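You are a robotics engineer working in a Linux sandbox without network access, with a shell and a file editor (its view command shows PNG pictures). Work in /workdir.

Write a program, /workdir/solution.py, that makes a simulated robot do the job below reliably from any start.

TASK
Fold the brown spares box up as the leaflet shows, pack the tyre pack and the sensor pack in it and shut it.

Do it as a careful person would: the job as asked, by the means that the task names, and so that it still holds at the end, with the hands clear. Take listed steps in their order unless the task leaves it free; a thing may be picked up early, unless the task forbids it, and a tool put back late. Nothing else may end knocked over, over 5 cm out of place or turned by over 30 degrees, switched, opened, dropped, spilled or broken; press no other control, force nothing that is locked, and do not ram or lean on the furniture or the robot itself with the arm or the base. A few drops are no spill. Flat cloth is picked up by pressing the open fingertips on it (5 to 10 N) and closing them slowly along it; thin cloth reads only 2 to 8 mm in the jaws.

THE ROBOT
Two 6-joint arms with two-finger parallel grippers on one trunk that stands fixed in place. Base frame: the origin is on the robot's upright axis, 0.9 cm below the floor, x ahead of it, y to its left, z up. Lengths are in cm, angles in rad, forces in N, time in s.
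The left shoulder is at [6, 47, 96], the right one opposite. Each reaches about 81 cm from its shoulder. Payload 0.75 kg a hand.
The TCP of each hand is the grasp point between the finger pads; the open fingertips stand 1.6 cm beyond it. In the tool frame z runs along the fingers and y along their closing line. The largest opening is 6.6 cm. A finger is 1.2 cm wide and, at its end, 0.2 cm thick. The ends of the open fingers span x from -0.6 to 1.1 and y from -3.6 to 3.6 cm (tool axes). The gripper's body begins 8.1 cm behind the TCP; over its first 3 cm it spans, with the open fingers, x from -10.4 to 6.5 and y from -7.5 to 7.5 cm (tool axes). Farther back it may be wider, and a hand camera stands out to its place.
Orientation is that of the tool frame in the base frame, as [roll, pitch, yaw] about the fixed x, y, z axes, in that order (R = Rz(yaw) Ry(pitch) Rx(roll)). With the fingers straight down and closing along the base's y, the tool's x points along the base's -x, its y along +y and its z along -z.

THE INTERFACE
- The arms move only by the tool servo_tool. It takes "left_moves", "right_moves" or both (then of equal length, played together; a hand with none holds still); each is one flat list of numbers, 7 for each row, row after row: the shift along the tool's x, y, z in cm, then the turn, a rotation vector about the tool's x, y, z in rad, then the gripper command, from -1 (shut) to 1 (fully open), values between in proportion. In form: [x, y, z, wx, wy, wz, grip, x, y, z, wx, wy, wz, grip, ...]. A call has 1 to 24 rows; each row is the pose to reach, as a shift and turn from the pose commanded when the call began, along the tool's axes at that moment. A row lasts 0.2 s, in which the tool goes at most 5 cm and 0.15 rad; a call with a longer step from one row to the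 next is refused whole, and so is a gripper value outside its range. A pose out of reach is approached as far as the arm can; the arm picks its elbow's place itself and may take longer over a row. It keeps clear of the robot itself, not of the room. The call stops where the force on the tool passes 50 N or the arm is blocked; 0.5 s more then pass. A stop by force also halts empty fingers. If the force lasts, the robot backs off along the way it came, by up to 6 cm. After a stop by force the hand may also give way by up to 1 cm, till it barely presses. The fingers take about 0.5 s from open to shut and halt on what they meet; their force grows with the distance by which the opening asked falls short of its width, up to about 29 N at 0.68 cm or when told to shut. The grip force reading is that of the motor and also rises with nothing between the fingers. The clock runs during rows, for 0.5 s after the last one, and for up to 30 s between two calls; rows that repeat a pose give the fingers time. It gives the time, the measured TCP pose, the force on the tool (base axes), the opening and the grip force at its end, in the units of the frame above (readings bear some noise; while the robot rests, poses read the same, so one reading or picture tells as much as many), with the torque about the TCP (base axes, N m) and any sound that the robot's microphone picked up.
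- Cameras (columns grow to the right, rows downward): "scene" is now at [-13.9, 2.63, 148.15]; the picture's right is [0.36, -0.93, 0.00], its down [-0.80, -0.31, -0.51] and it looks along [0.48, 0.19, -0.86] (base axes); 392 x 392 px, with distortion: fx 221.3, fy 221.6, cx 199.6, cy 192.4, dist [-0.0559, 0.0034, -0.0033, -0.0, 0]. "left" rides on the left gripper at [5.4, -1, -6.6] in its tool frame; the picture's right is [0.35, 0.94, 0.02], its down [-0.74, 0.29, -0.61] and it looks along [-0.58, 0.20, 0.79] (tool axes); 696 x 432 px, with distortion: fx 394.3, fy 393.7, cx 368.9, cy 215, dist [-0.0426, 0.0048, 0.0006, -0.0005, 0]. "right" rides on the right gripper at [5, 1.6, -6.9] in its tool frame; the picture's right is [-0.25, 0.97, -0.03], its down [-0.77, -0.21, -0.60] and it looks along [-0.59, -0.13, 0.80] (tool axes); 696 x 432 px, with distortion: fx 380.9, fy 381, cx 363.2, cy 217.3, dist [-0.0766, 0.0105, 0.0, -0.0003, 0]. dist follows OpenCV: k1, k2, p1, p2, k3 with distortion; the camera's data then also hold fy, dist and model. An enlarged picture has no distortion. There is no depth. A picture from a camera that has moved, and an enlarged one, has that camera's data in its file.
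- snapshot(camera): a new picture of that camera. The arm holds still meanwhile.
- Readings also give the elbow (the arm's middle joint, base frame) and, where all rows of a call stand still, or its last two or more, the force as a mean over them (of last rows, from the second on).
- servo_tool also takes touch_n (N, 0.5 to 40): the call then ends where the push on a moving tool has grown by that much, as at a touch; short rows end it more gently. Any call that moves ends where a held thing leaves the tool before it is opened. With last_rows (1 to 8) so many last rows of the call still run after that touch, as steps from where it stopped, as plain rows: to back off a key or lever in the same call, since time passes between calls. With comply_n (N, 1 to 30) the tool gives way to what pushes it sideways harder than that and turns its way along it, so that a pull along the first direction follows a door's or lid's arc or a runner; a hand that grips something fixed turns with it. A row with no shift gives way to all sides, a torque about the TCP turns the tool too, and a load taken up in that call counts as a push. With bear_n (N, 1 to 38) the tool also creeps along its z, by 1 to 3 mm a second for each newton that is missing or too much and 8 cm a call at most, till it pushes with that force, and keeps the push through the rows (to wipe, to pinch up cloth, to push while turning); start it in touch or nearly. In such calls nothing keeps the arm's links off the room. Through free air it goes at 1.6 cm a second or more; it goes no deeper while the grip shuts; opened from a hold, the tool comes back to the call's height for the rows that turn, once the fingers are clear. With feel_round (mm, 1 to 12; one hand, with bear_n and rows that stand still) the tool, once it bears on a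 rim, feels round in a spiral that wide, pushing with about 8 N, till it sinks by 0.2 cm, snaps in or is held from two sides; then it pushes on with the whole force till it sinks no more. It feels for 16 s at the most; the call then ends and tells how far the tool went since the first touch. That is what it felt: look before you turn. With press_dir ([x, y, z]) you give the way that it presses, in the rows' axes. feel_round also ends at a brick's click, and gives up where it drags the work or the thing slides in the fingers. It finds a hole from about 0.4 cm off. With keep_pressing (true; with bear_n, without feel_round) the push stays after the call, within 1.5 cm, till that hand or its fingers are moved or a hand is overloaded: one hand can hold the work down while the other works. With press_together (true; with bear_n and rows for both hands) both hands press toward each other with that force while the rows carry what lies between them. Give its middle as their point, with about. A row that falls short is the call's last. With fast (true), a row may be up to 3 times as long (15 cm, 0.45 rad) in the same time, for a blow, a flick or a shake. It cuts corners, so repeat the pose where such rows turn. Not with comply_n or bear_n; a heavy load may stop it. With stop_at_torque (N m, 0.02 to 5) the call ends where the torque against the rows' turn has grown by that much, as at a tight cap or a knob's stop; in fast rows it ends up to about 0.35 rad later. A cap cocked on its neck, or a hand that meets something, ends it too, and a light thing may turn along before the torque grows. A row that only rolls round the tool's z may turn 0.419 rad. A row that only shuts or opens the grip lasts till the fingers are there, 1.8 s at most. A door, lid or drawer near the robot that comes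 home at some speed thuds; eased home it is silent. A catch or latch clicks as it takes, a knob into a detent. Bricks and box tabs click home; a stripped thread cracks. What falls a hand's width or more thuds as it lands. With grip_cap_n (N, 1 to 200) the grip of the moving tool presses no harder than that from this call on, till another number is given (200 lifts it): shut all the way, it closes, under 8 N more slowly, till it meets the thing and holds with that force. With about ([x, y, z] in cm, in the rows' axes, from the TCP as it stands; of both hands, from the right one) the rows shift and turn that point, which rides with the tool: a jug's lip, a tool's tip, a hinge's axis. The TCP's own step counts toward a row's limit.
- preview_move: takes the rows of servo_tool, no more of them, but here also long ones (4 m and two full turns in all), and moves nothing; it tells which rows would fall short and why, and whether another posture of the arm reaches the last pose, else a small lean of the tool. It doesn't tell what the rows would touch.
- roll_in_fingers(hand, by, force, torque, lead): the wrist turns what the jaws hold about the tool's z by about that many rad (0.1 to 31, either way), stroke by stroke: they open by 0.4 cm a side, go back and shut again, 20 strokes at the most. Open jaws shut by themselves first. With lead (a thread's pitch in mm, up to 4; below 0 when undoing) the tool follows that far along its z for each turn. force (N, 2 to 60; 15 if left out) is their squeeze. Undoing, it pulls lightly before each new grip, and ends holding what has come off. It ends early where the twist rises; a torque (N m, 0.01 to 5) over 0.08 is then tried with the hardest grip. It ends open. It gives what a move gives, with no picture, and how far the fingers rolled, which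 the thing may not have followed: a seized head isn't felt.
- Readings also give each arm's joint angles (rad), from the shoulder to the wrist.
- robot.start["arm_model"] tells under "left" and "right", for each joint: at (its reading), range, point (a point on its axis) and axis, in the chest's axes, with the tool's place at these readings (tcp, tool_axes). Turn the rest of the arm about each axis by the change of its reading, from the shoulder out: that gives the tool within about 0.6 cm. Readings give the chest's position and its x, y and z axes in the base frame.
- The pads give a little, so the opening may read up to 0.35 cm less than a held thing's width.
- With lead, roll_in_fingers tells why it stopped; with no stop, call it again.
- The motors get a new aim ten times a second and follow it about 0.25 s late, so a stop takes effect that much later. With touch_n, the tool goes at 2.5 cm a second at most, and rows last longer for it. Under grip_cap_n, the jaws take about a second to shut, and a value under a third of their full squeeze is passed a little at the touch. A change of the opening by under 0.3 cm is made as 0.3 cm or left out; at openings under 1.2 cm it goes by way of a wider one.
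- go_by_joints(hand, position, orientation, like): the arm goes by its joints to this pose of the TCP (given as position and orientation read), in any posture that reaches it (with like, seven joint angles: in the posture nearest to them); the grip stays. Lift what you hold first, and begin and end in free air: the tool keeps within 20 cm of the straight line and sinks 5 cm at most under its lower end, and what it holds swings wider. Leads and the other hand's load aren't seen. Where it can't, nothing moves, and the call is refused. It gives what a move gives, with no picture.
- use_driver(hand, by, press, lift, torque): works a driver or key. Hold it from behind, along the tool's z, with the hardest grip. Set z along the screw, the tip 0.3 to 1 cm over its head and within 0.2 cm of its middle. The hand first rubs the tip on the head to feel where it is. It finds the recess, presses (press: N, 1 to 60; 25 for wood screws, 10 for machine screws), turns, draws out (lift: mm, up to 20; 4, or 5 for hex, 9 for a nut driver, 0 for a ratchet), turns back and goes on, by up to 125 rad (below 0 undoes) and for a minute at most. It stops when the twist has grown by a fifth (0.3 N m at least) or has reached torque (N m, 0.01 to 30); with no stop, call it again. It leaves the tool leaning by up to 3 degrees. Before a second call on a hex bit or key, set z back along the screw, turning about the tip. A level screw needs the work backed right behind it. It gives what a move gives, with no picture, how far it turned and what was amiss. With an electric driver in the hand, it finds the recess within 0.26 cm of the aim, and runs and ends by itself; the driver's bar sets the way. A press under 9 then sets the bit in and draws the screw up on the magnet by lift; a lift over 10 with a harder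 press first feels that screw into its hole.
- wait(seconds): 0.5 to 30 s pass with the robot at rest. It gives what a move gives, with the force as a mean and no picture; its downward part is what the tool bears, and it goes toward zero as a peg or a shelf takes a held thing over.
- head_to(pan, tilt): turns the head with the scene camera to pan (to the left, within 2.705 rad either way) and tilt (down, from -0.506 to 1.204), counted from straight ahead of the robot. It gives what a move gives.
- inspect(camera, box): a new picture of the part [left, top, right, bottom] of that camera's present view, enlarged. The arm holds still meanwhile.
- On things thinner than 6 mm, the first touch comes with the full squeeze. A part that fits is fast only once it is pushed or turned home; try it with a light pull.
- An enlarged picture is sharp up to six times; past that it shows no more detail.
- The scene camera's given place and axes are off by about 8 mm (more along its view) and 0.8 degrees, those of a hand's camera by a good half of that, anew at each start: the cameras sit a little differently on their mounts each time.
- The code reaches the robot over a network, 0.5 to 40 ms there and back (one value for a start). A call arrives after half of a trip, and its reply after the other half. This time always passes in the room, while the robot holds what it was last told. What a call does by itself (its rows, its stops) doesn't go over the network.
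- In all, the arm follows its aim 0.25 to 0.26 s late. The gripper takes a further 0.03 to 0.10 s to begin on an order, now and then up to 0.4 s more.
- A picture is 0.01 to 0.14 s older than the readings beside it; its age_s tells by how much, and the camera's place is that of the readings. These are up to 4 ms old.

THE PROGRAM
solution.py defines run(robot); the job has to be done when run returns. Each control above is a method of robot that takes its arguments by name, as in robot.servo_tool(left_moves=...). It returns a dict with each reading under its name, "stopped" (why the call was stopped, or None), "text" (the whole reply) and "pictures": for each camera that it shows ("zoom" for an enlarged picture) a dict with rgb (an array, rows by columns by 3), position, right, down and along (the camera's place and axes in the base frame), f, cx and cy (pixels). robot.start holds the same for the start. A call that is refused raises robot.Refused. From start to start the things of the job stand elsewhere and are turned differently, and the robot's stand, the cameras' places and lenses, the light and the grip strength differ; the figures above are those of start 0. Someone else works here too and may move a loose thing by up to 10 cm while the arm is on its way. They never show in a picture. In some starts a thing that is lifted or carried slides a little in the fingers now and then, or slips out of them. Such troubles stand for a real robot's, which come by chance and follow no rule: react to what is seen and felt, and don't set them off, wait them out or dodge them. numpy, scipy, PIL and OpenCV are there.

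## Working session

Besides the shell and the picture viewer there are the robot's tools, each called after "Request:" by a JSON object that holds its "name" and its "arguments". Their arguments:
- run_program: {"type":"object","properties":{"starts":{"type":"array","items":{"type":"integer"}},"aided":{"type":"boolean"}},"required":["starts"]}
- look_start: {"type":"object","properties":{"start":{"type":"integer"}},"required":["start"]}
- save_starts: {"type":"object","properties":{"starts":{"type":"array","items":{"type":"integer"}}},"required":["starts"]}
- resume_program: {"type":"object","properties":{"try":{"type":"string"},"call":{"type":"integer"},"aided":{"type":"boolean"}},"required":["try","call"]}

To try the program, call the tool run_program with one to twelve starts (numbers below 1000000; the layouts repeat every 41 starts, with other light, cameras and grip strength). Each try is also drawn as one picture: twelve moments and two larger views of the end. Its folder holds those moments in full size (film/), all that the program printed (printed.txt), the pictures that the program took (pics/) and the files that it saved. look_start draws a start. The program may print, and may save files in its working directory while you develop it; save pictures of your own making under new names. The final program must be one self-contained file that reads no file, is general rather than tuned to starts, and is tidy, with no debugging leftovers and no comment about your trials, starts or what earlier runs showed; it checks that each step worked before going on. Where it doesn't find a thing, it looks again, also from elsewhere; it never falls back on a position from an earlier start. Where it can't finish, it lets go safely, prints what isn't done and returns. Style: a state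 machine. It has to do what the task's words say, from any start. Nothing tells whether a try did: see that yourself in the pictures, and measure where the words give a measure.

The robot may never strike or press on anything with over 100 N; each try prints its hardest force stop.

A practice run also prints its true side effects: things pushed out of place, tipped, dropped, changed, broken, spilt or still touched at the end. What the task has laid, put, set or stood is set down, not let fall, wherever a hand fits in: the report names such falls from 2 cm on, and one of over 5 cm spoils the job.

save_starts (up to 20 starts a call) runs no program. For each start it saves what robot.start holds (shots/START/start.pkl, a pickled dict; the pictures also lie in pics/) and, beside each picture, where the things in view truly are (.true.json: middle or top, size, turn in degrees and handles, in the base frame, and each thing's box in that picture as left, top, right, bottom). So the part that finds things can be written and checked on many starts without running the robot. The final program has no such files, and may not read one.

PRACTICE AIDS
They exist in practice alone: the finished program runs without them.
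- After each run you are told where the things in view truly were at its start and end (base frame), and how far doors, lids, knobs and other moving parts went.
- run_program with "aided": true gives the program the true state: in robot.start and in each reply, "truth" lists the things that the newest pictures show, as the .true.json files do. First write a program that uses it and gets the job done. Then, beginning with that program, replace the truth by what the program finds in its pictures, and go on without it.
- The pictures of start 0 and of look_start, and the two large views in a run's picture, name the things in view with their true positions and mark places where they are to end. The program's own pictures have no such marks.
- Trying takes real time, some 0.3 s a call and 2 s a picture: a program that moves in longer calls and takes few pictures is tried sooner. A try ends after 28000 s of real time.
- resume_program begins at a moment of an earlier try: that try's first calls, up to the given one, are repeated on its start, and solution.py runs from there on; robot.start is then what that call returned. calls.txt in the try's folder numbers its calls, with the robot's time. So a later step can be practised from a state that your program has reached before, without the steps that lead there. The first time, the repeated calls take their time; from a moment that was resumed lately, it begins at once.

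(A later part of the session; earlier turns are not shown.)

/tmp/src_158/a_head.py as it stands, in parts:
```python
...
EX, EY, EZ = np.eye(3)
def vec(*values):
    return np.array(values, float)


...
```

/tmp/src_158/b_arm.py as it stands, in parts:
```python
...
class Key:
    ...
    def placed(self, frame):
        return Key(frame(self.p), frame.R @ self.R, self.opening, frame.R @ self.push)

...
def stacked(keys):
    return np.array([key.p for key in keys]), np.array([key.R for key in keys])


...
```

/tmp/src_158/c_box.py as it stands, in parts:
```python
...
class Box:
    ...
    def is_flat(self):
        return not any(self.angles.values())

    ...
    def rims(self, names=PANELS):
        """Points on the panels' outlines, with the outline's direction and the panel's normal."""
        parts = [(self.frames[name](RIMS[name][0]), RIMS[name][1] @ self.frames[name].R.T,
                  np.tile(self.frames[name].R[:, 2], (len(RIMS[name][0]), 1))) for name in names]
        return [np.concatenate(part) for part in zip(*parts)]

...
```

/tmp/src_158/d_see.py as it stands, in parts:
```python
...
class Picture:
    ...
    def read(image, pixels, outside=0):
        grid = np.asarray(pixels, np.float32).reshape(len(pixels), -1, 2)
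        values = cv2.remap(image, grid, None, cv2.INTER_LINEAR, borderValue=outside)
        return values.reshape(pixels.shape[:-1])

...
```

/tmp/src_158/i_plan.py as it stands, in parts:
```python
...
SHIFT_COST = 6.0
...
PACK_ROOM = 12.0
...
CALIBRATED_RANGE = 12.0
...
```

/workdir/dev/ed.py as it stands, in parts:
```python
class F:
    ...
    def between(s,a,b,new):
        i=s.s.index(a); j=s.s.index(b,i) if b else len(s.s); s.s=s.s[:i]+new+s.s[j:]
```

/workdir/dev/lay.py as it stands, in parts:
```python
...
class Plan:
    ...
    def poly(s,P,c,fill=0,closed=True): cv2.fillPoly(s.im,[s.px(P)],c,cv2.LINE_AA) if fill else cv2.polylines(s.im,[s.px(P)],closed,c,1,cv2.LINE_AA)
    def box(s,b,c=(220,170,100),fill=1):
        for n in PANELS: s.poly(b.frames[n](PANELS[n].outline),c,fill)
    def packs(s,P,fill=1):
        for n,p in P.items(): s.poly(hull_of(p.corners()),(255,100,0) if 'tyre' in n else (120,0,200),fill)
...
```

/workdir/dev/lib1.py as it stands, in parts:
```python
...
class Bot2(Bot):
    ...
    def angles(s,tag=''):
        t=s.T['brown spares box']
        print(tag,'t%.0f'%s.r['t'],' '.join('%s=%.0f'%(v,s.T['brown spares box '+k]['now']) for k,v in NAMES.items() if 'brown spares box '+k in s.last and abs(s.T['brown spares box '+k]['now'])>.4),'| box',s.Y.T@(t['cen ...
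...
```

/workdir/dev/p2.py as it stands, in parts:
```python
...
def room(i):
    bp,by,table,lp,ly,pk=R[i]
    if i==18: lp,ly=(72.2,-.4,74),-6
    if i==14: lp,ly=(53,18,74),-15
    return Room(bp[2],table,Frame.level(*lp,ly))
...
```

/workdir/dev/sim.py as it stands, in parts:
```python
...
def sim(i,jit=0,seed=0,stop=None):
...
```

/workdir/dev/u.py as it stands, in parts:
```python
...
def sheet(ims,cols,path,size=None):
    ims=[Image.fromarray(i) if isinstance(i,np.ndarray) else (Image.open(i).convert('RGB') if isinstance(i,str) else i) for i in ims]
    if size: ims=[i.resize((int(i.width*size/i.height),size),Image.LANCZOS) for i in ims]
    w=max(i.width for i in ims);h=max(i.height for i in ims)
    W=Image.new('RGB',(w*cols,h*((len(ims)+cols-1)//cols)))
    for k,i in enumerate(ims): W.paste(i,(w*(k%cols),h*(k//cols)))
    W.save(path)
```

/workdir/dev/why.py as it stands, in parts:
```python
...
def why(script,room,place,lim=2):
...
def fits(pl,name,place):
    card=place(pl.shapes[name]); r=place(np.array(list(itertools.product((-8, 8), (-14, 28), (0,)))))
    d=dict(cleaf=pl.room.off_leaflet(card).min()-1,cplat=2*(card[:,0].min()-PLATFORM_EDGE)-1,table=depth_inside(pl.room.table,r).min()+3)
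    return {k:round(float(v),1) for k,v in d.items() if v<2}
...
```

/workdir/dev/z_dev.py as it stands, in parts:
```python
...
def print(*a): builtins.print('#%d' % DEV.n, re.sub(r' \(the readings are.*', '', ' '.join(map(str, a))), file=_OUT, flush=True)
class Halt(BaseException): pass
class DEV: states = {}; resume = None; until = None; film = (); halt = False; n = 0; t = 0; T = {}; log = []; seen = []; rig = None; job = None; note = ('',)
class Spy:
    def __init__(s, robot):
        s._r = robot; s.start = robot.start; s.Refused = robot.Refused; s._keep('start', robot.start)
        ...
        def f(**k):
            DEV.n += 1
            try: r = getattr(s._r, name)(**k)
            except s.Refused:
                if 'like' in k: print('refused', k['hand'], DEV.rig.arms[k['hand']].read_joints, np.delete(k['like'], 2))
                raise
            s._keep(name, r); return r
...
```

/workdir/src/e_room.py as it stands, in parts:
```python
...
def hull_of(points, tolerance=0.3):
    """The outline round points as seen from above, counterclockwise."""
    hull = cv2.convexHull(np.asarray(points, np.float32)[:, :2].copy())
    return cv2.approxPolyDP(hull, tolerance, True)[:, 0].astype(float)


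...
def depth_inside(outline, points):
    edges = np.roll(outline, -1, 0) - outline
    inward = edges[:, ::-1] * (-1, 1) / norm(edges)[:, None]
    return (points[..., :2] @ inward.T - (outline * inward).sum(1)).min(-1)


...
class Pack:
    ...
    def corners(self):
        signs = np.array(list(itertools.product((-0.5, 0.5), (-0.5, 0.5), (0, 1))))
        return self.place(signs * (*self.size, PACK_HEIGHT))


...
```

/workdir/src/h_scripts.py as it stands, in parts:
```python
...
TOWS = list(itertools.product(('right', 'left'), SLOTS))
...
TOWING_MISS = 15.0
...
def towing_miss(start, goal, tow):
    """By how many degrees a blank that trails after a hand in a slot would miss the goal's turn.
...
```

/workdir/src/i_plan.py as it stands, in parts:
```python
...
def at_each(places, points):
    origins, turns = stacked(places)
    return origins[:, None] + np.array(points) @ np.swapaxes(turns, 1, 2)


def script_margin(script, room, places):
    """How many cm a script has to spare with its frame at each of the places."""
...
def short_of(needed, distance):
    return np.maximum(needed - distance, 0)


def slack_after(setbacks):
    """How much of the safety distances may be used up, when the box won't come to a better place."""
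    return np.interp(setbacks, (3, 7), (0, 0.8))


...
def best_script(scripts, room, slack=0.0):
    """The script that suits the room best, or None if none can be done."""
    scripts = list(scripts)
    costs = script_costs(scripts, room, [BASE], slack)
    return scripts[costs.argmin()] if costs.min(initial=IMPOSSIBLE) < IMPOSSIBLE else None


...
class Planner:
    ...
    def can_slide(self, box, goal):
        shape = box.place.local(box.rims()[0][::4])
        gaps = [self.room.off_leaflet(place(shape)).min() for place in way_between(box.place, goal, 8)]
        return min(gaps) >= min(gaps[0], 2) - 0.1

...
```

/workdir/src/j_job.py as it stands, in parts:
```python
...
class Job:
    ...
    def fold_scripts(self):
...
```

```bash
cd /workdir && cat src/a_head.py src/e_room.py; cat dev/lay.py
```

```text
"""Folds a roll-end card box from its flat blank, packs two packs in it and shuts it.

Lengths are in cm and forces in N. Joint angles are in radians, all other angles in degrees.
The box frame has its origin on the table under the middle of the box's base: u runs from
the near side to the far side, v from the front wall to the lid, and z up.
"""
import itertools
import re
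from collections import Counter
from contextlib import suppress
from dataclasses import dataclass, field, replace
from functools import partial

import cv2
import numpy as np
from scipy.optimize import least_squares
from scipy.spatial import ConvexHull
from scipy.spatial.transform import Rotation


class Trouble(Exception):
    """A step did not go as planned; the job looks again and goes on from what it sees."""


class GiveUp(Exception):
    """The job cannot be finished."""


# ---------------------------------------------------------------- geometry

EX, EY, EZ = np.eye(3)


def vec(*values):
    return np.array(values, float)


def sind(angle):
    return np.sin(np.radians(angle))


def cosd(angle):
    return np.cos(np.radians(angle))


def norm(vectors):
    return np.linalg.norm(vectors, axis=-1)


def bearing(vector):
    return np.degrees(np.arctan2(vector[1], vector[0]))


def rotation(rotvec):
    return Rotation.from_rotvec(rotvec).as_matrix()


def rotvec(matrix):
    return Rotation.from_matrix(matrix).as_rotvec()


def about(axis, radians):
    """Rotation matrices about one unit axis, for an angle or an array of angles."""
    skew = np.cross(np.eye(3), axis)
    radians = np.asarray(radians, float)[..., None, None]
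    return np.eye(3) + np.sin(radians) * skew + (1 - np.cos(radians)) * (skew @ skew)


def turn(axis, degrees):
    return about(axis, np.radians(degrees))


@dataclass(frozen=True)
class Frame:
    """A rigid placement. Calling it takes points from the frame to the frame's parent."""
    p: np.ndarray
    R: np.ndarray

    @staticmethod
    def level(x, y, z, yaw):
        return Frame(vec(x, y, z), turn(EZ, yaw))

    @staticmethod
    def hinged(pivot, axis, angle):
        R = turn(axis, angle)
        return Frame(pivot - R @ pivot, R)

    @property
    def yaw(self):
        return bearing(self.R[:, 0])

    def __call__(self, points):
        return np.asarray(points, float) @ self.R.T + self.p

    def __matmul__(self, other):
        return Frame(self(other.p), self.R @ other.R)

    def local(self, points):
        return (np.asarray(points, float) - self.p) @ self.R

    def inverse(self):
        return Frame(-self.p @ self.R, self.R.T)

    def nudged(self, change):
        """Shifted by change[:3] and turned by change[3:], both in its own axes."""
        return self @ Frame(change[:3], rotation(np.radians(change[3:])))

    def change_to(self, other):
        return np.r_[self.local(other.p), np.degrees(rotvec(self.R.T @ other.R))]

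    def distance(self, other, lever=20):
        """How far a point at `lever` from the origin lies apart in the two frames, at most."""
        change = self.change_to(other)
        return norm(change[:3]) + lever * np.radians(norm(change[3:]))


BASE = Frame(np.zeros(3), np.eye(3))


# ---------------------------------------------------------------- the table and what stands on it

LEAFLET_HALF_WIDTH, LEAFLET_DEPTH, LEAFLET_HEIGHT, LEAFLET_LEAN = 21.0, 19.3, 26.5, 27.0
PACK_HEIGHT = 1.8
COLOUR_STRENGTHS = (0.7, 0.45, 0.28)
PACK_SIZES = {'tyre pack': (9.8, 5.0), 'sensor pack': (7.0, 4.5)}


def hull_of(points, tolerance=0.3):
    """The outline round points as seen from above, counterclockwise."""
    hull = cv2.convexHull(np.asarray(points, np.float32)[:, :2].copy())
    return cv2.approxPolyDP(hull, tolerance, True)[:, 0].astype(float)


def off_platform(points):
    """How far points lie in front of or above the robot's own platform."""
    return np.maximum(points[..., 0] - PLATFORM_EDGE, points[..., 2] - PLATFORM_TOP - 2)


def depth_inside(outline, points):
    edges = np.roll(outline, -1, 0) - outline
    inward = edges[:, ::-1] * (-1, 1) / norm(edges)[:, None]
    return (points[..., :2] @ inward.T - (outline * inward).sum(1)).min(-1)


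@dataclass
class Room:
    """The table's height and outline, and the leaflet's frame at the middle of its foot."""
    height: float
    table: np.ndarray
    leaflet: Frame

    def off_leaflet(self, points):
        back, aside, _ = np.moveaxis(self.leaflet.local(points), -1, 0)
        up = points[..., 2] - self.height
        return np.maximum.reduce([up * sind(LEAFLET_LEAN) - back * cosd(LEAFLET_LEAN),
                                  abs(aside) - LEAFLET_HALF_WIDTH, up - LEAFLET_HEIGHT,
                                  back - LEAFLET_DEPTH])

    def cover_leaflet(self, picture):
        top = LEAFLET_HEIGHT * vec(sind(LEAFLET_LEAN) / cosd(LEAFLET_LEAN), 0, 1)
        picture.cover(self.leaflet([side * LEAFLET_HALF_WIDTH * EY + up * top
                                    for side in (-1, 1) for up in (0, 1)]), 3)

    def hand_margin(self, hand, tips, R):
        """How many cm a run of fingertip poses has to spare, in the arm's reach and in the room."""
        hull = tips[..., None, :] + HAND_HULL @ np.swapaxes(R, -1, -2)
        clear = np.minimum(np.minimum(off_platform(hull) - 0.3, self.off_leaflet(hull) - 1).min(-1),
                           self.off_leaflet(tips) - 2)
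        return np.minimum(posture_margins(hand, tips, R).max(0), clear.min(-1))

    def support_margin(self, points):
        """Positive where the table bears a push at these points, or where they are above the box."""
        return np.maximum(2 * depth_inside(self.table, points) - 1, points[..., 2] - self.height - 8).min(-1)


def find_leaflet(picture, height):
    def outline_at(place):
        slope = vec(sind(LEAFLET_LEAN), 0, cosd(LEAFLET_LEAN))
        edge = [(aside * EY, -slope) for aside in np.arange(-20, 20.1, 0.5)]
        edge += [(s * LEAFLET_HALF_WIDTH * EY + up * slope, s * EY)
                 for s in (-1, 1) for up in np.arange(1, 18, 0.5)]
        points, out = zip(*edge)
        return place(points), np.array(out) @ place.R.T

    blue = picture.rgb[..., 2].copy()
    table = picture.read(blue, picture.project(level_grid((28, 60), (-30, 55), height, 2)))
    paleness = 0.3 * np.log(np.maximum(blue, np.percentile(table, 30)))
    place = Frame.level(62, 15, height, 0)
    for reach, swing in ((28, 40), (12, 6), (3, 4)):
        place = search_place(picture, paleness, outline_at, place, reach, swing)
    return place


def find_table(picture, height):
    """The outline of the green top, counterclockwise, as far as it is in view."""
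    grid = level_grid((12, 90), (-80, 95), height, 0.5)
    redness = cv2.medianBlur(picture.read(picture.redness, picture.project(grid)), 5)
    seen = picture.shows(grid)
    middle = seen & (abs(grid[..., 0] - 45) < 18) & (abs(grid[..., 1] - 15) < 48)
    green = seen & (redness < np.percentile(redness[middle], 20) + 0.11)
    green = cv2.morphologyEx(green.astype(np.uint8), cv2.MORPH_OPEN, disc(2))
    _, blobs = cv2.connectedComponents(green)
    return hull_of(grid[(green > 0) & np.isin(blobs, blobs[middle])], 1.0)


def find_room(picture, blank):
    height = blank.place.p[2]
    table = find_table(picture, height)
    picture.cover(blank.rims()[0], 2)
    return Room(height, table, find_leaflet(picture, height))


@dataclass(frozen=True)
class Pack:
    """A pack's frame under its middle, with x along its length, and its length and width."""
    place: Frame
    size: np.ndarray

    def corners(self):
        signs = np.array(list(itertools.product((-0.5, 0.5), (-0.5, 0.5), (0, 1))))
        return self.place(signs * (*self.size, PACK_HEIGHT))


def card_colour(picture, blank):
    """The redness and blueness of the card, as this picture's camera would see it without glare."""
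    points = blank.place(level_grid((-7, 8), (-18, 30), CARD, 1))
    pixels = picture.project(points)
    redness, blueness = (np.median(picture.read(image, pixels)[picture.shows(points)])
                         for image in (picture.redness, picture.blueness))
    return max(redness, 0.12), min(blueness, -0.22)


def cover_raised_card(picture, box):
    """Marks in a picture those parts of the box that stand higher than a pack."""
    for name in PANELS:
        points = box.frames[name](STROKES[STROKE_PANELS == list(PANELS).index(name), 0])
        points = points[points[:, 2] > box.place.p[2] + CARD + PACK_HEIGHT]
        if len(points):
            picture.cover(points, int(0.5 * picture.focal[0] / norm(box.place.p - picture.camera.p)) + 1)


def pack_patches(picture, name, card, strength):
    """The pixels of the few largest patches that have a pack's colour, orange or violet, this strongly."""
    redness, blueness = picture.redness - card[0], picture.blueness - card[1]
    if name == 'tyre pack':
        mask = np.minimum(redness - blueness, 5 * redness) > strength
    else:
        mask = np.minimum(blueness, blueness + redness) > 0.3 + strength / 3
    mask = cv2.morphologyEx(np.uint8(mask & (cv2.erode(picture.covered, disc(2)) == 0)), cv2.MORPH_OPEN,
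                            np.ones((2, 2)), anchor=(0, 0))
    mask = np.roll(mask, (1, 1), (0, 1))
    patches = cv2.connectedComponents(cv2.dilate(mask, disc(6)))[1] * mask
    return [np.argwhere(patches == patch)[:, ::-1].astype(np.float32)
            for patch in 1 + np.argsort(-np.bincount(patches.ravel())[1:])[:3]]


def fit_pack(picture, patch, name, height):
    """The misfit of the pack whose outline fits best round a patch of pixels, and that pack."""
    ways = np.stack([cosd(np.arange(0, 360, 7.5)), sind(np.arange(0, 360, 7.5))])
    reach, usual = (patch @ ways).max(0) + 1, vec(*PACK_SIZES[name])
    cut_short = ~picture.shows(picture.on_level(patch[(patch @ ways).argmax(0)], height + 1))
    middle = picture.on_level(patch, height + PACK_HEIGHT).mean(0)
    scale = norm(middle - picture.camera.p) / picture.focal[0]

    def pack_of(values):
        return Pack(Frame.level(values[0], values[1], height, values[2]), values[3:])

    def misses(values):
        beyond = (picture.project(pack_of(values).corners()) @ ways).max(0) - reach
        return np.r_[scale * np.where(cut_short, np.minimum(beyond, 0), beyond), 0.4 * (values[3:] - usual)]

    fit = min((least_squares(misses, vec(*middle[:2], yaw, *usual), x_scale=(1, 1, 15, 1, 1))
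               for yaw in range(0, 180, 45)), key=lambda fit: fit.cost)
    return fit.cost + 10 * (abs(fit.x[3:] - usual).max() > 1.8 or cut_short.mean() > 0.7), pack_of(fit.x)


import sys; sys.path.insert(0,'/workdir/dev')
from L import *
RM=pickle.load(open('/workdir/dev/rooms.pkl','rb'))
def layout(i):
    bp,by,table,lp,ly,pk=RM[i]
    if i==18: lp,ly=(72.2,-.4,74),-6
    room=Room(bp[2],table,Frame.level(*lp,ly)); box=Box(Frame.level(*bp,by))
    return room,box,{n:Pack(Frame.level(*t['centre'][:2],bp[2],t['yaw']),vec(*t['size'][:2])) for n,t in pk.items()}
class Plan:
    S=2.6
    def __init__(s,room,title):
        s.im=np.full((int(80*s.S),int(125*s.S),3),255,np.uint8); s.poly(room.table,(200,230,200),1)
        s.poly(room.leaflet([[0,-21,0],[0,21,0],[19,21,0],[19,-21,0]]),(170,170,170),1); s.poly([[17.7,-70],[17.7,70],[0,70],[0,-70]],(90,90,90),1)
        for h in SIDE: cv2.circle(s.im,tuple(s.px([shoulder(h)])[0].tolist()),int(58*s.S),(0,0,255),1,cv2.LINE_AA)
        cv2.putText(s.im,str(title),(3,14),0,.5,(0,0,0))
    def px(s,P): P=np.array(P,float); return (np.c_[55-P[:,1],90-P[:,0]]*s.S).round().astype(np.int32)
    def poly(s,P,c,fill=0,closed=True): cv2.fillPoly(s.im,[s.px(P)],c,cv2.LINE_AA) if fill else cv2.polylines(s.im,[s.px(P)],closed,c,1,cv2.LINE_AA)
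    def box(s,b,c=(220,170,100),fill=1):
        for n in PANELS: s.poly(b.frames[n](PANELS[n].outline),c,fill)
    def packs(s,P,fill=1):
        for n,p in P.items(): s.poly(hull_of(p.corners()),(255,100,0) if 'tyre' in n else (120,0,200),fill)
if __name__=='__main__':
    ims=[]
    for i in range(18,38):
        room,box,P=layout(i); p=Plan(room,i); p.box(box); p.packs(P); ims.append(p.im)
    sheet(ims,5,'/tmp/a.png')
```

```bash
cd /workdir && dev/mk dev >/dev/null; OMP_NUM_THREADS=1 python3 dev/sim.py "[29]" 0 "range(6)" v
```

```text
The box is folded, packed and shut.
29 0 46s CAL Ct(53,-23) Rs(47,-7) Cs(62,-16) [38 -2 12]lt [38 -2 12]rt CAL l [40 -6 -6] Ct(53,-24) [44 10 0] fs [40 -6 6] fwl P P
The box is folded, packed and shut.
29 1 47s M(46,-14) CAL Cs(49,-25) Rt(46,-8) Ct(61,-17) [38 -2 12]lt [38 -2 12]rt CAL l Cs(52,-25) [40 -6 -6] nsl [44 10 0] [44 10 0] fs [40 -6 6] fwl [40 -6 0] nw [36 2 6] l P P
29 2 38s CAL Ct(53,-22) Rs(46,-9) Cs(61,-14) [38 -2 12]lt [38 -2 12]rt [38 -6 12]rt Ct(51,-23) Ct(50,-24) Ct(51,-23) Ct(49,-24) Ct(51,-23) Ct(49,-25) Ct(51,-23) Ct(50,-24) Ct(51,-23) Ct(50,-24) Ct(51,-23) GIVEUP "clear" was tried too often
The box is folded, packed and shut.
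29 3 48s CAL Cs(49,-25) Rt(45,-7) Ct(62,-17) [38 -2 12]lt [38 -2 12]rt CAL l Cs(53,-22) [40 -4 -6] nsl [44 10 0] [44 10 0]lb fs Cs(57,-8) [40 -6 6]rb [40 -6 6] fwl TOUCHs1 [36 2 6] l P P
29 4 32s CAL Ct(53,-23) Rs(48,-9) Cs(61,-16) [38 -2 12]lt [38 -2 12]rt [38 -4 12]rt [38 -6 12]rb Ct(51,-23) Ct(52,-23) Ct(54,-24) Ct(53,-23) Ct(51,-23) Ct(53,-25) Ct(53,-23) Ct(51,-24) Ct(53,-23) Ct(51,-23) Ct(52,-23) GIVEUP "clear" was tried too often
The box is folded, packed and shut.
29 5 37s CAL Cs(52,-22) Rt(44,-8) Ct(62,-17) [38 -2 12]lt [38 -2 12]rt CAL l Cs(51,-23) Cs(58,-8) [40 -6 -6] nsl [42 10 0] fs [40 -6 6]rb fwl [40 -6 0] nw [36 2 6] l P P
n 6 bad, shifts, clears, cals [0.67 5.83 8.   1.67]
```

View /tmp/a.png

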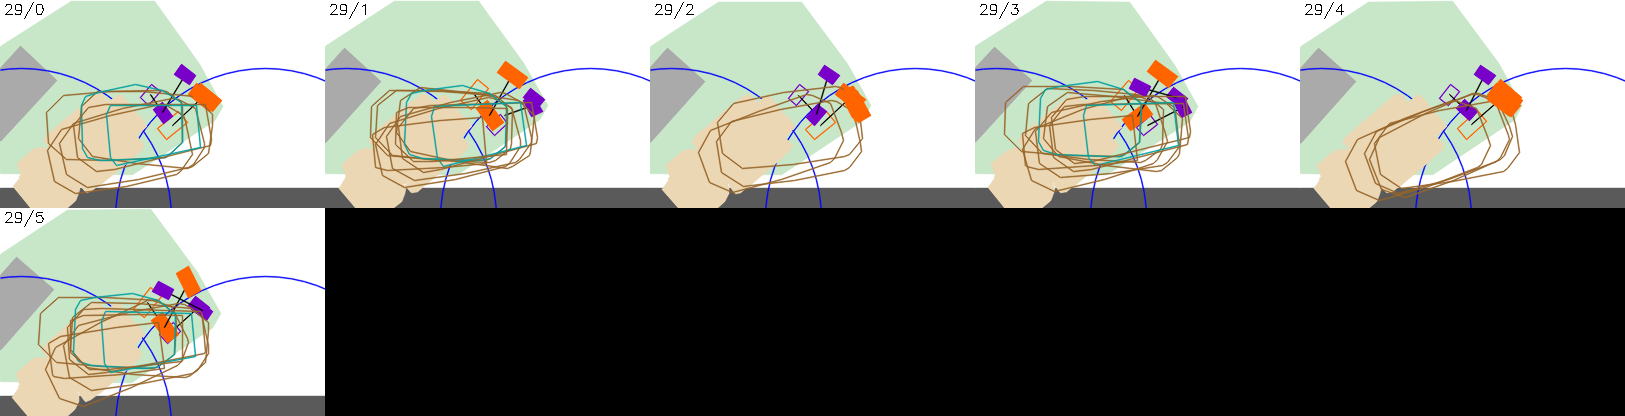

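```bash
cd /workdir && cat > /tmp/t.py <<'E'
import sys; sys.argv=['x','','','']; sys.path.insert(0,'dev')
from sim import *
ims=[]
for seed in (2,4):
    j=sim(29,0,seed,stop=lambda j,nm: nm=='clear' and j.tries['clear']>=5)
    print(j.fold_name,j.box.place.p,j.box.place.yaw,j.goal.p,j.goal.yaw,j.goal is j.box.place)
    for n,p in j.packs.items(): print(n,p.place.p,p.place.yaw,depth_inside(j.work_area,p.corners()).max(),depth_inside(j.later_area,p.corners()).max(),depth_inside(j.rig.room.table,p.place.p))
    Plan.S=6; pl=Plan(j.rig.room,seed); pl.box(j.box); pl.packs(j.packs); pl.poly(j.work_area,(0,160,160)); pl.poly(j.later_area,(255,0,0)); ims.append(pl.im)
sheet(ims,2,'/tmp/a.png')
E
python3 /tmp/t.py
```

```text
lid [41.81 -5.91 74.2 ] 7.844154412316622 [41.81 -5.91 74.2 ] 7.844154412316622 True
tyre pack [ 49.59 -24.34  74.2 ] 27.349875780069876 2.004756804739465 3.3753511440082207 4.55226868782124
sensor pack [ 61.39 -13.62  74.2 ] 55.7354877019201 -0.6955834459562737 -0.5287885404340287 8.003182390158997
lid [35.33 -8.6  74.2 ] 10.608071642304257 [ 40.  -10.   74.2] 12.0 False
tyre pack [ 52.29 -23.44  74.2 ] 52.29957221133281 2.6264972185891082 2.6264972185891082 4.522183886682029
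sensor pack [ 61.31 -15.8   74.2 ] -125.42216131873866 -1.8998980982474336 -1.541792140571168 6.684557066060684
```

View /tmp/a.png

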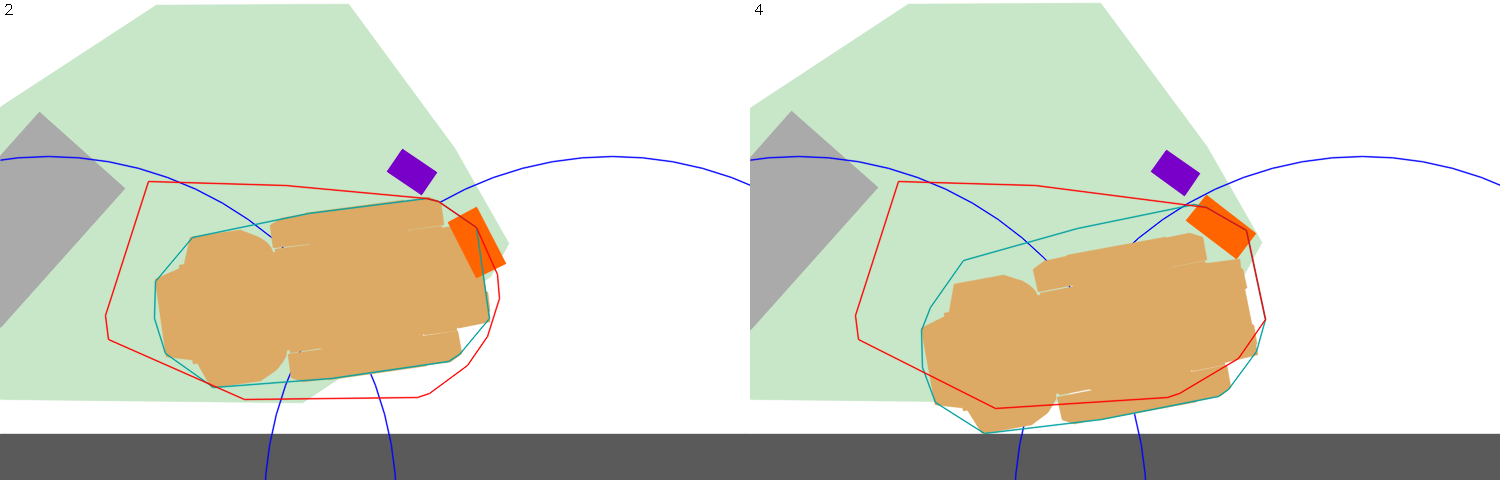

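```bash
cd /workdir && cat > /tmp/e.py <<'E'
import sys; sys.path.insert(0,'dev')
from ed import F
with F('i') as f:
    f.between('    def crowding(self','    def can_slide', '''    def gaps(self, name, places, points):
        """How far points on the table lie outside a fold's area, with the box at each of the places."""
        origins, turns = stacked(places)
        return -depth_inside(self.areas[name], (points - origins[:, None]) @ turns)

    def crowding(self, name, places):
        """What it costs that a fold leaves little of the table for the packs."""
        front = at_each(places, [self.shapes[name][:, 1].min() * EY])[:, 0]
        return (20 * np.exp(-np.interp(self.gaps(name, places, self.pack_spots), (4, 7), (0, 0.4)).sum(1))
                + 0.1 * short_of(PACK_ROOM, depth_inside(self.room.table, front)))

    def places_for(self, names, scripts, box, setbacks, packs, clearings):
        """Where the box should lie for each of these folds, with few shifts; the first has these scripts.
        The more often packs had to be cleared away, the more the box keeps off them instead."""
        places, totals = self.places + [box.place], [np.zeros(1)]
        for name in reversed(names):
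            cost = (self.cost(name, places, scripts, slack_after(setbacks)) if name == names[0] else
                    np.r_[self.costs[name], self.cost(name, [box.place])])
            for pack in packs if clearings > 2 else ():
                cost += 3 * (clearings - 2) * np.clip(1.5 - self.gaps(name, places, pack.corners()).min(1), 0, 3)
            totals.insert(0, cost + np.minimum(totals[0], totals[0].min() + SHIFT_COST))
        total = totals[0]
        total[:-1] += SHIFT_COST + setbacks ** 2 / 2 + 0.03 * vec(*map(box.place.distance, self.places))
        if box.is_flat():
            off_best = vec(*map(self.places[total[:-1].argmin()].distance, places))
            total += 0.5 * short_of(off_best, CALIBRATED_RANGE - 4)
            total[:-1] += [0.1 * min(TOWING_MISS, *(towing_miss(box.place, place, tow) for tow in TOWS)) ** 2
                           for place in self.places]
        chosen = [next(index for index in np.argsort(total) if self.can_slide(box, places[index]))]
        for total in totals[1:-1]:
            chosen.append(chosen[-1] if total[chosen[-1]] < total.min() + SHIFT_COST else total.argmin())
        return [places[index] for index in chosen]

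''')
E
sed -n 1,40p dev/ed.py; grep -n "def stacked" -A6 src/*
```

```text
class F:
    def __init__(s,n):
        import glob; s.p=(glob.glob(f'/workdir/src/{n}_*.py') or [f'/workdir/dev/{n}'])[0]; s.s=open(s.p).read()
    def __enter__(s): return s
    def __exit__(s,t,*a):
        if t is None: open(s.p,'w').write(s.s)
    def sub(s,a,b):
        assert s.s.count(a)==1,(s.s.count(a),a); s.s=s.s.replace(a,b)
    def between(s,a,b,new):
        i=s.s.index(a); j=s.s.index(b,i) if b else len(s.s); s.s=s.s[:i]+new+s.s[j:]
src/b_arm.py:130:def stacked(keys):
src/b_arm.py-131-    return np.array([key.p for key in keys]), np.array([key.R for key in keys])
src/b_arm.py-132-
src/b_arm.py-133-
src/b_arm.py-134-class Arm:
src/b_arm.py-135-    """One arm's calibration, and the commands that bring its true fingertips to a key pose."""
src/b_arm.py-136-
```

```bash
cd /workdir && python3 - <<'E'
s=open('/tmp/e.py').read()
s=s.replace('''            for pack in packs if clearings > 2 else ():
                cost += 3 * (clearings - 2) * np.clip(1.5 - self.gaps(name, places, pack.corners()).min(1), 0, 3)
''','''            for pack in packs:
                gap = self.gaps(name, places, pack.corners()).min(1)
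                cost += 3 * max(clearings - 2, 0) * np.clip(1.5 - gap, 0, 3)
''')
s+='''
with F('j') as f:
    f.sub("""        places = self.planner.places_for(folds, self.fold_scripts(), self.box, self.setbacks)
""","""        places = self.planner.places_for(folds, self.fold_scripts(), self.box, self.setbacks,
                                         outside.values(), self.tries['clear'])
""")
    f.between("        nudge = min(np.interp(self.tries['clear']","    def is_free","""        overlap = max(depth_inside(hull_of(self.box.rims()[0]), pack.corners()).max(), 0)
        nudge = min(np.interp(self.tries['clear'], (2, 5, 8, 10), (-1, 1.5, 3, 8)),
                    overlap + max(depth_inside(self.rig.room.table, pack.place.p) - 3, 0))
        return depth_inside(self.work_area, pack.corners()).max() > nudge

""")
'''
open('/tmp/e.py','w').write(s)
E
python3 /tmp/e.py; dev/mk dev >/dev/null; OMP_NUM_THREADS=1 python3 dev/sim.py "[29]" 0 "range(12)" v | grep -v "The box"
```

```text
29 0 37s CAL Ct(53,-23) Rs(47,-7) Cs(62,-16) [38 -2 12]lt [38 -2 12]rt CAL l [39 -4 -6] fsl [40 8 12] fs [40 -6 6] f [40 -6 0] nw Ct(49,-24) Ct(52,-23) TOUCHt0 [36 2 6] l P P
29 1 42s M(46,-14) CAL Cs(49,-25) Rt(46,-8) Ct(61,-17) [38 -2 12]lt [38 -2 12]rt CAL l [39 -2 -6] [39 -2 -6] nsl [44 10 0] [44 10 0]lb fs [38 -2 6]rb ffe [38 -2 6] fwl [40 -6 0] fw Cs(52,-23) Cs(49,-24) Cs(52,-23) TOUCHs1 [36 2 6] l P P
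29 2 29s CAL Ct(53,-22) Rs(46,-9) Cs(61,-14) [38 -2 12]lt [38 -2 12]rt [38 -6 12]rt Ct(51,-23) Ct(50,-24) Ct(51,-23) Ct(49,-24) TOUCHt2 [39 -2 -6]rb CAL l [39 -2 -6] [39 -2 -6] fsl TROUBLE fold the hands have no room for the next step
29 3 47s CAL Cs(49,-25) Rt(45,-7) Ct(62,-17) [38 -2 12]lt [38 -2 12]rt CAL l [39 -2 -6] [39 -2 -6] [39 -2 -6] [39 -2 -6] nsl [44 10 0] [44 10 0]lb fs [38 -2 6]rb nfe [38 -2 6] f [40 -6 0] nw Cs(53,-23) [36 2 6] l P P
29 4 26s CAL Ct(53,-23) Rs(48,-9) Cs(61,-16) [38 -2 12]lt [38 -2 12]rt [38 -4 12]rt [38 -6 12]rb Ct(49,-25) TOUCHt0 [36 -2 6]rb CAL l [39 -2 -6] nsl TROUBLE fold the hands have no room for the next step
29 5 39s CAL Cs(52,-22) Rt(44,-8) Ct(62,-17) [38 -2 12]lt [38 -2 12]rt CAL l [39 -4 -6] fsl [39 -2 -6] nsl [40 8 12] fs [40 -6 6] f [40 -6 0] nw Cs(51,-23) Cs(58,-8) [36 2 6] l P P
29 6 21s M(37,-9) CAL Ct(53,-21) Rs(44,-10) Cs(63,-16) [38 -2 12]lt [38 -2 12]rt CAL l [40 -2 -6] [40 -2 -6] nsl TROUBLE fold the hands have no room for the next step
29 7 42s M(46,-19) CAL Cs(53,-22) Rt(46,-10) Ct(63,-15) [38 -2 12]lt [38 -2 12]rt CAL l [39 -4 -6] fsl [40 8 12] fs [40 -6 6] f Cs(57,-6) [36 2 6] l P P
29 8 54s M(38,-6) CAL Ct(52,-22) Rs(46,-7) Cs(61,-17) [38 -2 12]lt [38 -2 12]rt [38 -2 12]rt [38 -2 12]rb CAL l Ct(50,-25) [38 -4 -12] TOUCHt0 [38 -4 -12] fsl [39 -2 -6] nsl [44 10 0] fs [38 -2 6] fwl [40 -6 0] nw TOUCHt1 [36 2 6] l P P
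29 9 41s CAL Cs(52,-23) Rt(47,-12) Ct(62,-15) [38 -2 12]lt [38 -2 12]rt CAL l [39 -2 -6] nsl [40 8 12] fs [40 -6 6] f [40 -6 0] nw Cs(54,-23) [36 2 6] l P P
29 10 40s CAL Ct(53,-21) Rs(44,-8) Cs(61,-14) [38 -2 12]lt [38 -2 12]rt Ct(51,-23) Ct(53,-23) CAL l [39 -4 -6] fsl [40 8 12] fs [40 -6 6] f TROUBLE fold the hands have no room for the next step
29 11 35s M(38,-7) CAL Cs(52,-23) Rt(48,-10) Ct(62,-17) [38 -2 12]lt [38 -2 12]rt Cs(51,-24) Cs(49,-25) Cs(51,-25) TOUCHs1 [39 -4 -6]rb CAL l [39 -2 -6] nsl TROUBLE fold the hands have no room for the next step
n 12 bad, shifts, clears, cals [0.83 7.17 4.75 2.  ]
```

View /tmp/a.png

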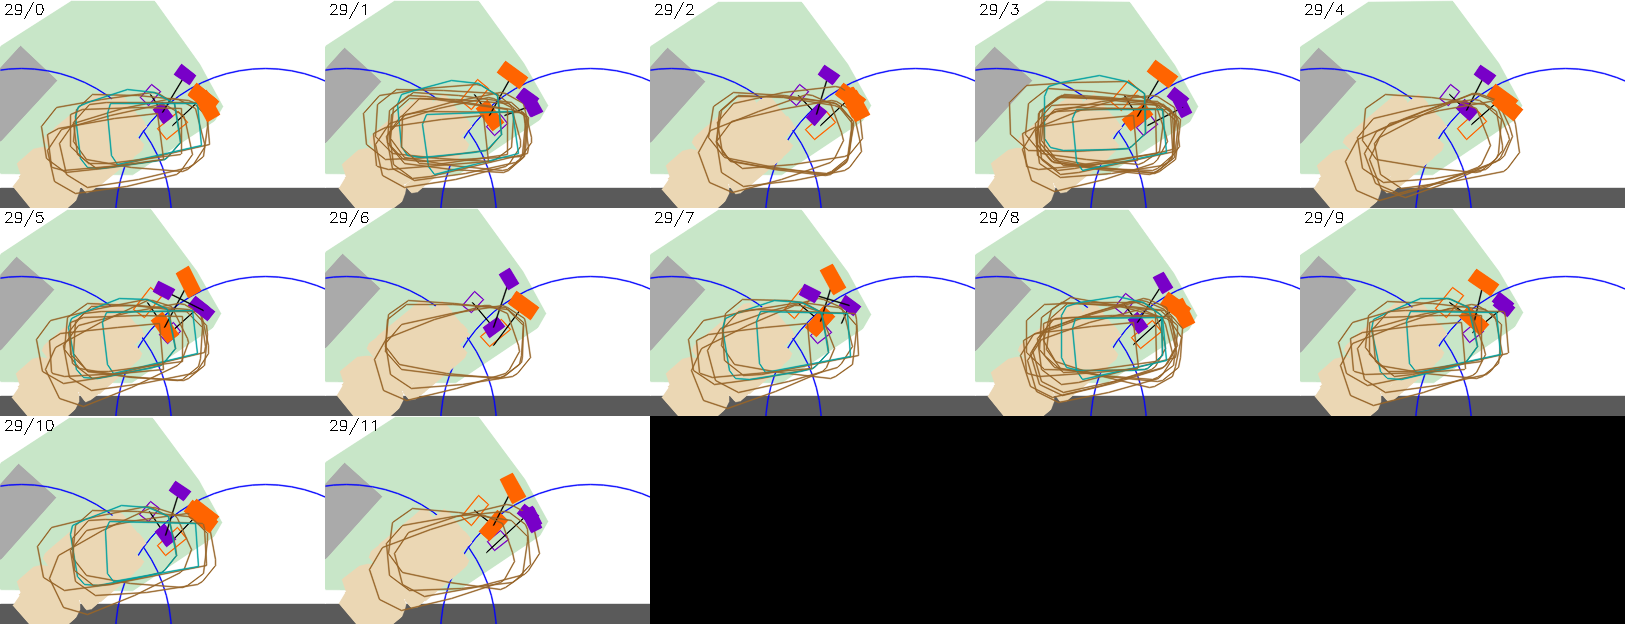

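```bash
cd /workdir && cat > /tmp/t.py <<'E'
import sys; sys.argv=['x','','','']; sys.path.insert(0,'dev')
from sim import *
from why import *
def one(seed):
    def stop(j,nm): return nm=='fold' and not best_script((placed(s,j.box.place) for s in j.fold_scripts()),j.rig.room,slack_after(j.setbacks))
    j=sim(29,0,seed,stop=stop); room=j.rig.room; pl=j.planner; S=j.fold_scripts()
    o=[str((seed,j.fold_name,j.box.place.p,j.box.place.yaw,j.setbacks,{k:round(v) for k,v in j.box.angles.items() if abs(v)>1}))]
    m=np.array([script_margin(s,room,pl.places+[j.box.place]) for s in S]); c=pl.cost(j.fold_name,pl.places+[j.box.place],S)
    k=m[:,-1].argmax(); o.append(str(('here',m[k,-1],why(S[k],room,j.box.place))))
    for i in np.argsort(c[:-1])[:4]:
        k=m[:,i].argmax(); P=pl.places[i]; o.append(str((P.p,round(P.yaw),round(c[i]),round(m[k,i],1),k,why(S[k],room,P),fits(pl,j.fold_name,P),pl.can_slide(j.box,P))))
    return '\n'.join(o)
from multiprocessing import Pool
with Pool(2) as p: print('\n'.join(p.map(one,(2,4,6,10,11),1)))
E
OMP_NUM_THREADS=1 python3 /tmp/t.py
```

```text
(2, 'far side lift', array([37.7 , -2.01, 74.2 ]), np.float64(-7.469475112586251), 2, {'lid': 34})
('here', np.float64(0.4784035477485591), {'l.leaf@17/33': -0.1})
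(array([37.5, -2. , 74.2]), 12, 4, np.float64(1.5), np.int64(2), {'l.leaf@18/33': 1.7, 'l.elbow@32/33': 1.5, 'r.lim1@2/6': 2.0}, {'table': -1.3}, np.True_)
(array([37.5, -4. , 74.2]), 6, 5, np.float64(1.4), np.int64(0), {'l.leaf@18/33': 1.4}, {'table': -3.4}, np.True_)
(array([36.25, -2.  , 74.2 ]), 6, 6, np.float64(0.9), np.int64(0), {'l.leaf@18/33': 0.9}, {'table': -3.3}, np.True_)
(array([38.75, -4.  , 74.2 ]), -6, 6, np.float64(1.4), np.int64(6), {'l.leaf@17/33': 0.9}, {'table': -3.8}, np.True_)
(4, 'near side lift', array([38.66, -1.75, 74.2 ]), np.float64(-6.08140268063132), 1, {'lid': 25, 'far side': 29, 'far wing': 14})
('here', np.float64(0.47938259522534166), {'l.leaf@3/33': -0.1, 'l.elbow@18/33': 0.5, 'r.plat@1/6': 1.3})
(array([40. , -6. , 74.2]), -6, 8, np.float64(2.1), np.int64(16), {}, {'table': -3.8}, np.True_)
(array([40. , -4. , 74.2]), -6, 9, np.float64(1.4), np.int64(16), {'l.leaf@3/33': 0.7, 'l.elbow@18/33': 1.7}, {'table': -2.7}, np.True_)
(array([38.75, -2.  , 74.2 ]), -6, 9, np.float64(0.5), np.int64(12), {'l.leaf@3/33': 0.1, 'l.elbow@18/33': 0.5, 'r.plat@1/6': 0.5, 'r.wrist@2/6': 1.2}, {'table': -2.6}, np.True_)
(array([ 47.5, -16. ,  74.2]), -12, 9, np.float64(2.4), np.int64(13), {'l.leaf@3/33': 1.7}, {'table': -3.7}, np.True_)
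(6, 'near side lift', array([39.55, -0.93, 74.2 ]), np.float64(-6.217897149814357), 2, {'lid': 25, 'far side': 27, 'far wing': 14})
('here', np.float64(0.29773434114390174), {'l.leaf@3/33': -0.1, 'l.elbow@18/33': 1.3, 'r.plat@1/6': 1.3, 'r.wrist@2/6': 1.8})
(array([40. , -4. , 74.2]), -6, 8, np.float64(1.7), np.int64(16), {'l.leaf@3/33': 1.7, 'l.elbow@18/33': 1.7}, {'table': -3.0}, np.True_)
(array([40. , -2. , 74.2]), -6, 9, np.float64(0.8), np.int64(12), {'l.leaf@3/33': 0.4, 'l.elbow@18/33': 1.5, 'r.plat@1/6': 1.8, 'r.wrist@2/6': 1.5}, {'table': -1.8}, np.True_)
(array([40. , -6. , 74.2]), -6, 9, np.float64(2.1), np.int64(16), {}, {'table': -4.1}, np.True_)
(array([38.75, -2.  , 74.2 ]), -6, 9, np.float64(0.5), np.int64(12), {'l.leaf@3/33': 1.2, 'l.elbow@18/33': 0.5, 'r.plat@1/6': 0.5, 'r.wrist@2/6': 1.2}, {'table': -2.9}, np.True_)
(10, 'near wing', array([39.8 , -5.12, 74.2 ]), np.float64(2.97111283778491), 0, {'front wall': 90, 'wall top': 81, 'inner wall': 99, 'lid': 8, 'near side': 85, 'near wing': 15, 'near front ear': 89, 'near back ear': 88, 'far side': 87, 'far wing': 94, 'far front ear': 88, 'far back ear': 89})
('here', np.float64(0.2447858259553754), {'l.plat@2/31': 0.8, 'l.wrist@2/31': 1.5, 'r.lim1@5/34': -0.0})
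(array([ 42.5, -10. ,  74.2]), -24, 2, np.float64(2.2), np.int64(1), {'r.lim1@5/34': 1.9}, {'table': -4.8}, np.True_)
(array([41.25, -8.  , 74.2 ]), 0, 2, np.float64(1.7), np.int64(1), {'r.lim1@5/34': 1.4}, {'table': -3.0}, np.True_)
(array([ 42.5, -10. ,  74.2]), -18, 2, np.float64(2.2), np.int64(1), {'r.lim1@5/34': 1.9}, {'table': -4.6}, np.True_)
(array([ 42.5, -10. ,  74.2]), 0, 2, np.float64(2.4), np.int64(1), {}, {'table': -3.1}, np.True_)
(11, 'near side lift', array([38.86, -2.16, 74.2 ]), np.float64(-7.772490553895238), 1, {'lid': 25, 'far side': 32, 'far wing': 14})
('here', np.float64(0.24309853679086135), {'l.leaf@3/33': -0.4, 'l.elbow@18/33': 1.8, 'r.plat@1/6': 0.6, 'r.wrist@2/6': 1.3})
(array([40. , -6. , 74.2]), -6, 7, np.float64(2.1), np.int64(16), {}, {'table': -3.7}, np.True_)
(array([40. , -4. , 74.2]), -6, 8, np.float64(1.6), np.int64(16), {'l.leaf@3/33': 1.0, 'l.elbow@18/33': 1.7}, {'table': -2.6}, np.True_)
(array([38.75, -2.  , 74.2 ]), -6, 9, np.float64(0.5), np.int64(12), {'l.leaf@3/33': 0.4, 'l.elbow@18/33': 0.5, 'r.plat@1/6': 0.5, 'r.wrist@2/6': 1.2}, {'table': -2.5}, np.True_)
(array([ 47.5, -16. ,  74.2]), -12, 9, np.float64(2.4), np.int64(13), {'l.leaf@3/33': 1.8}, {'table': -3.6}, np.True_)
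```

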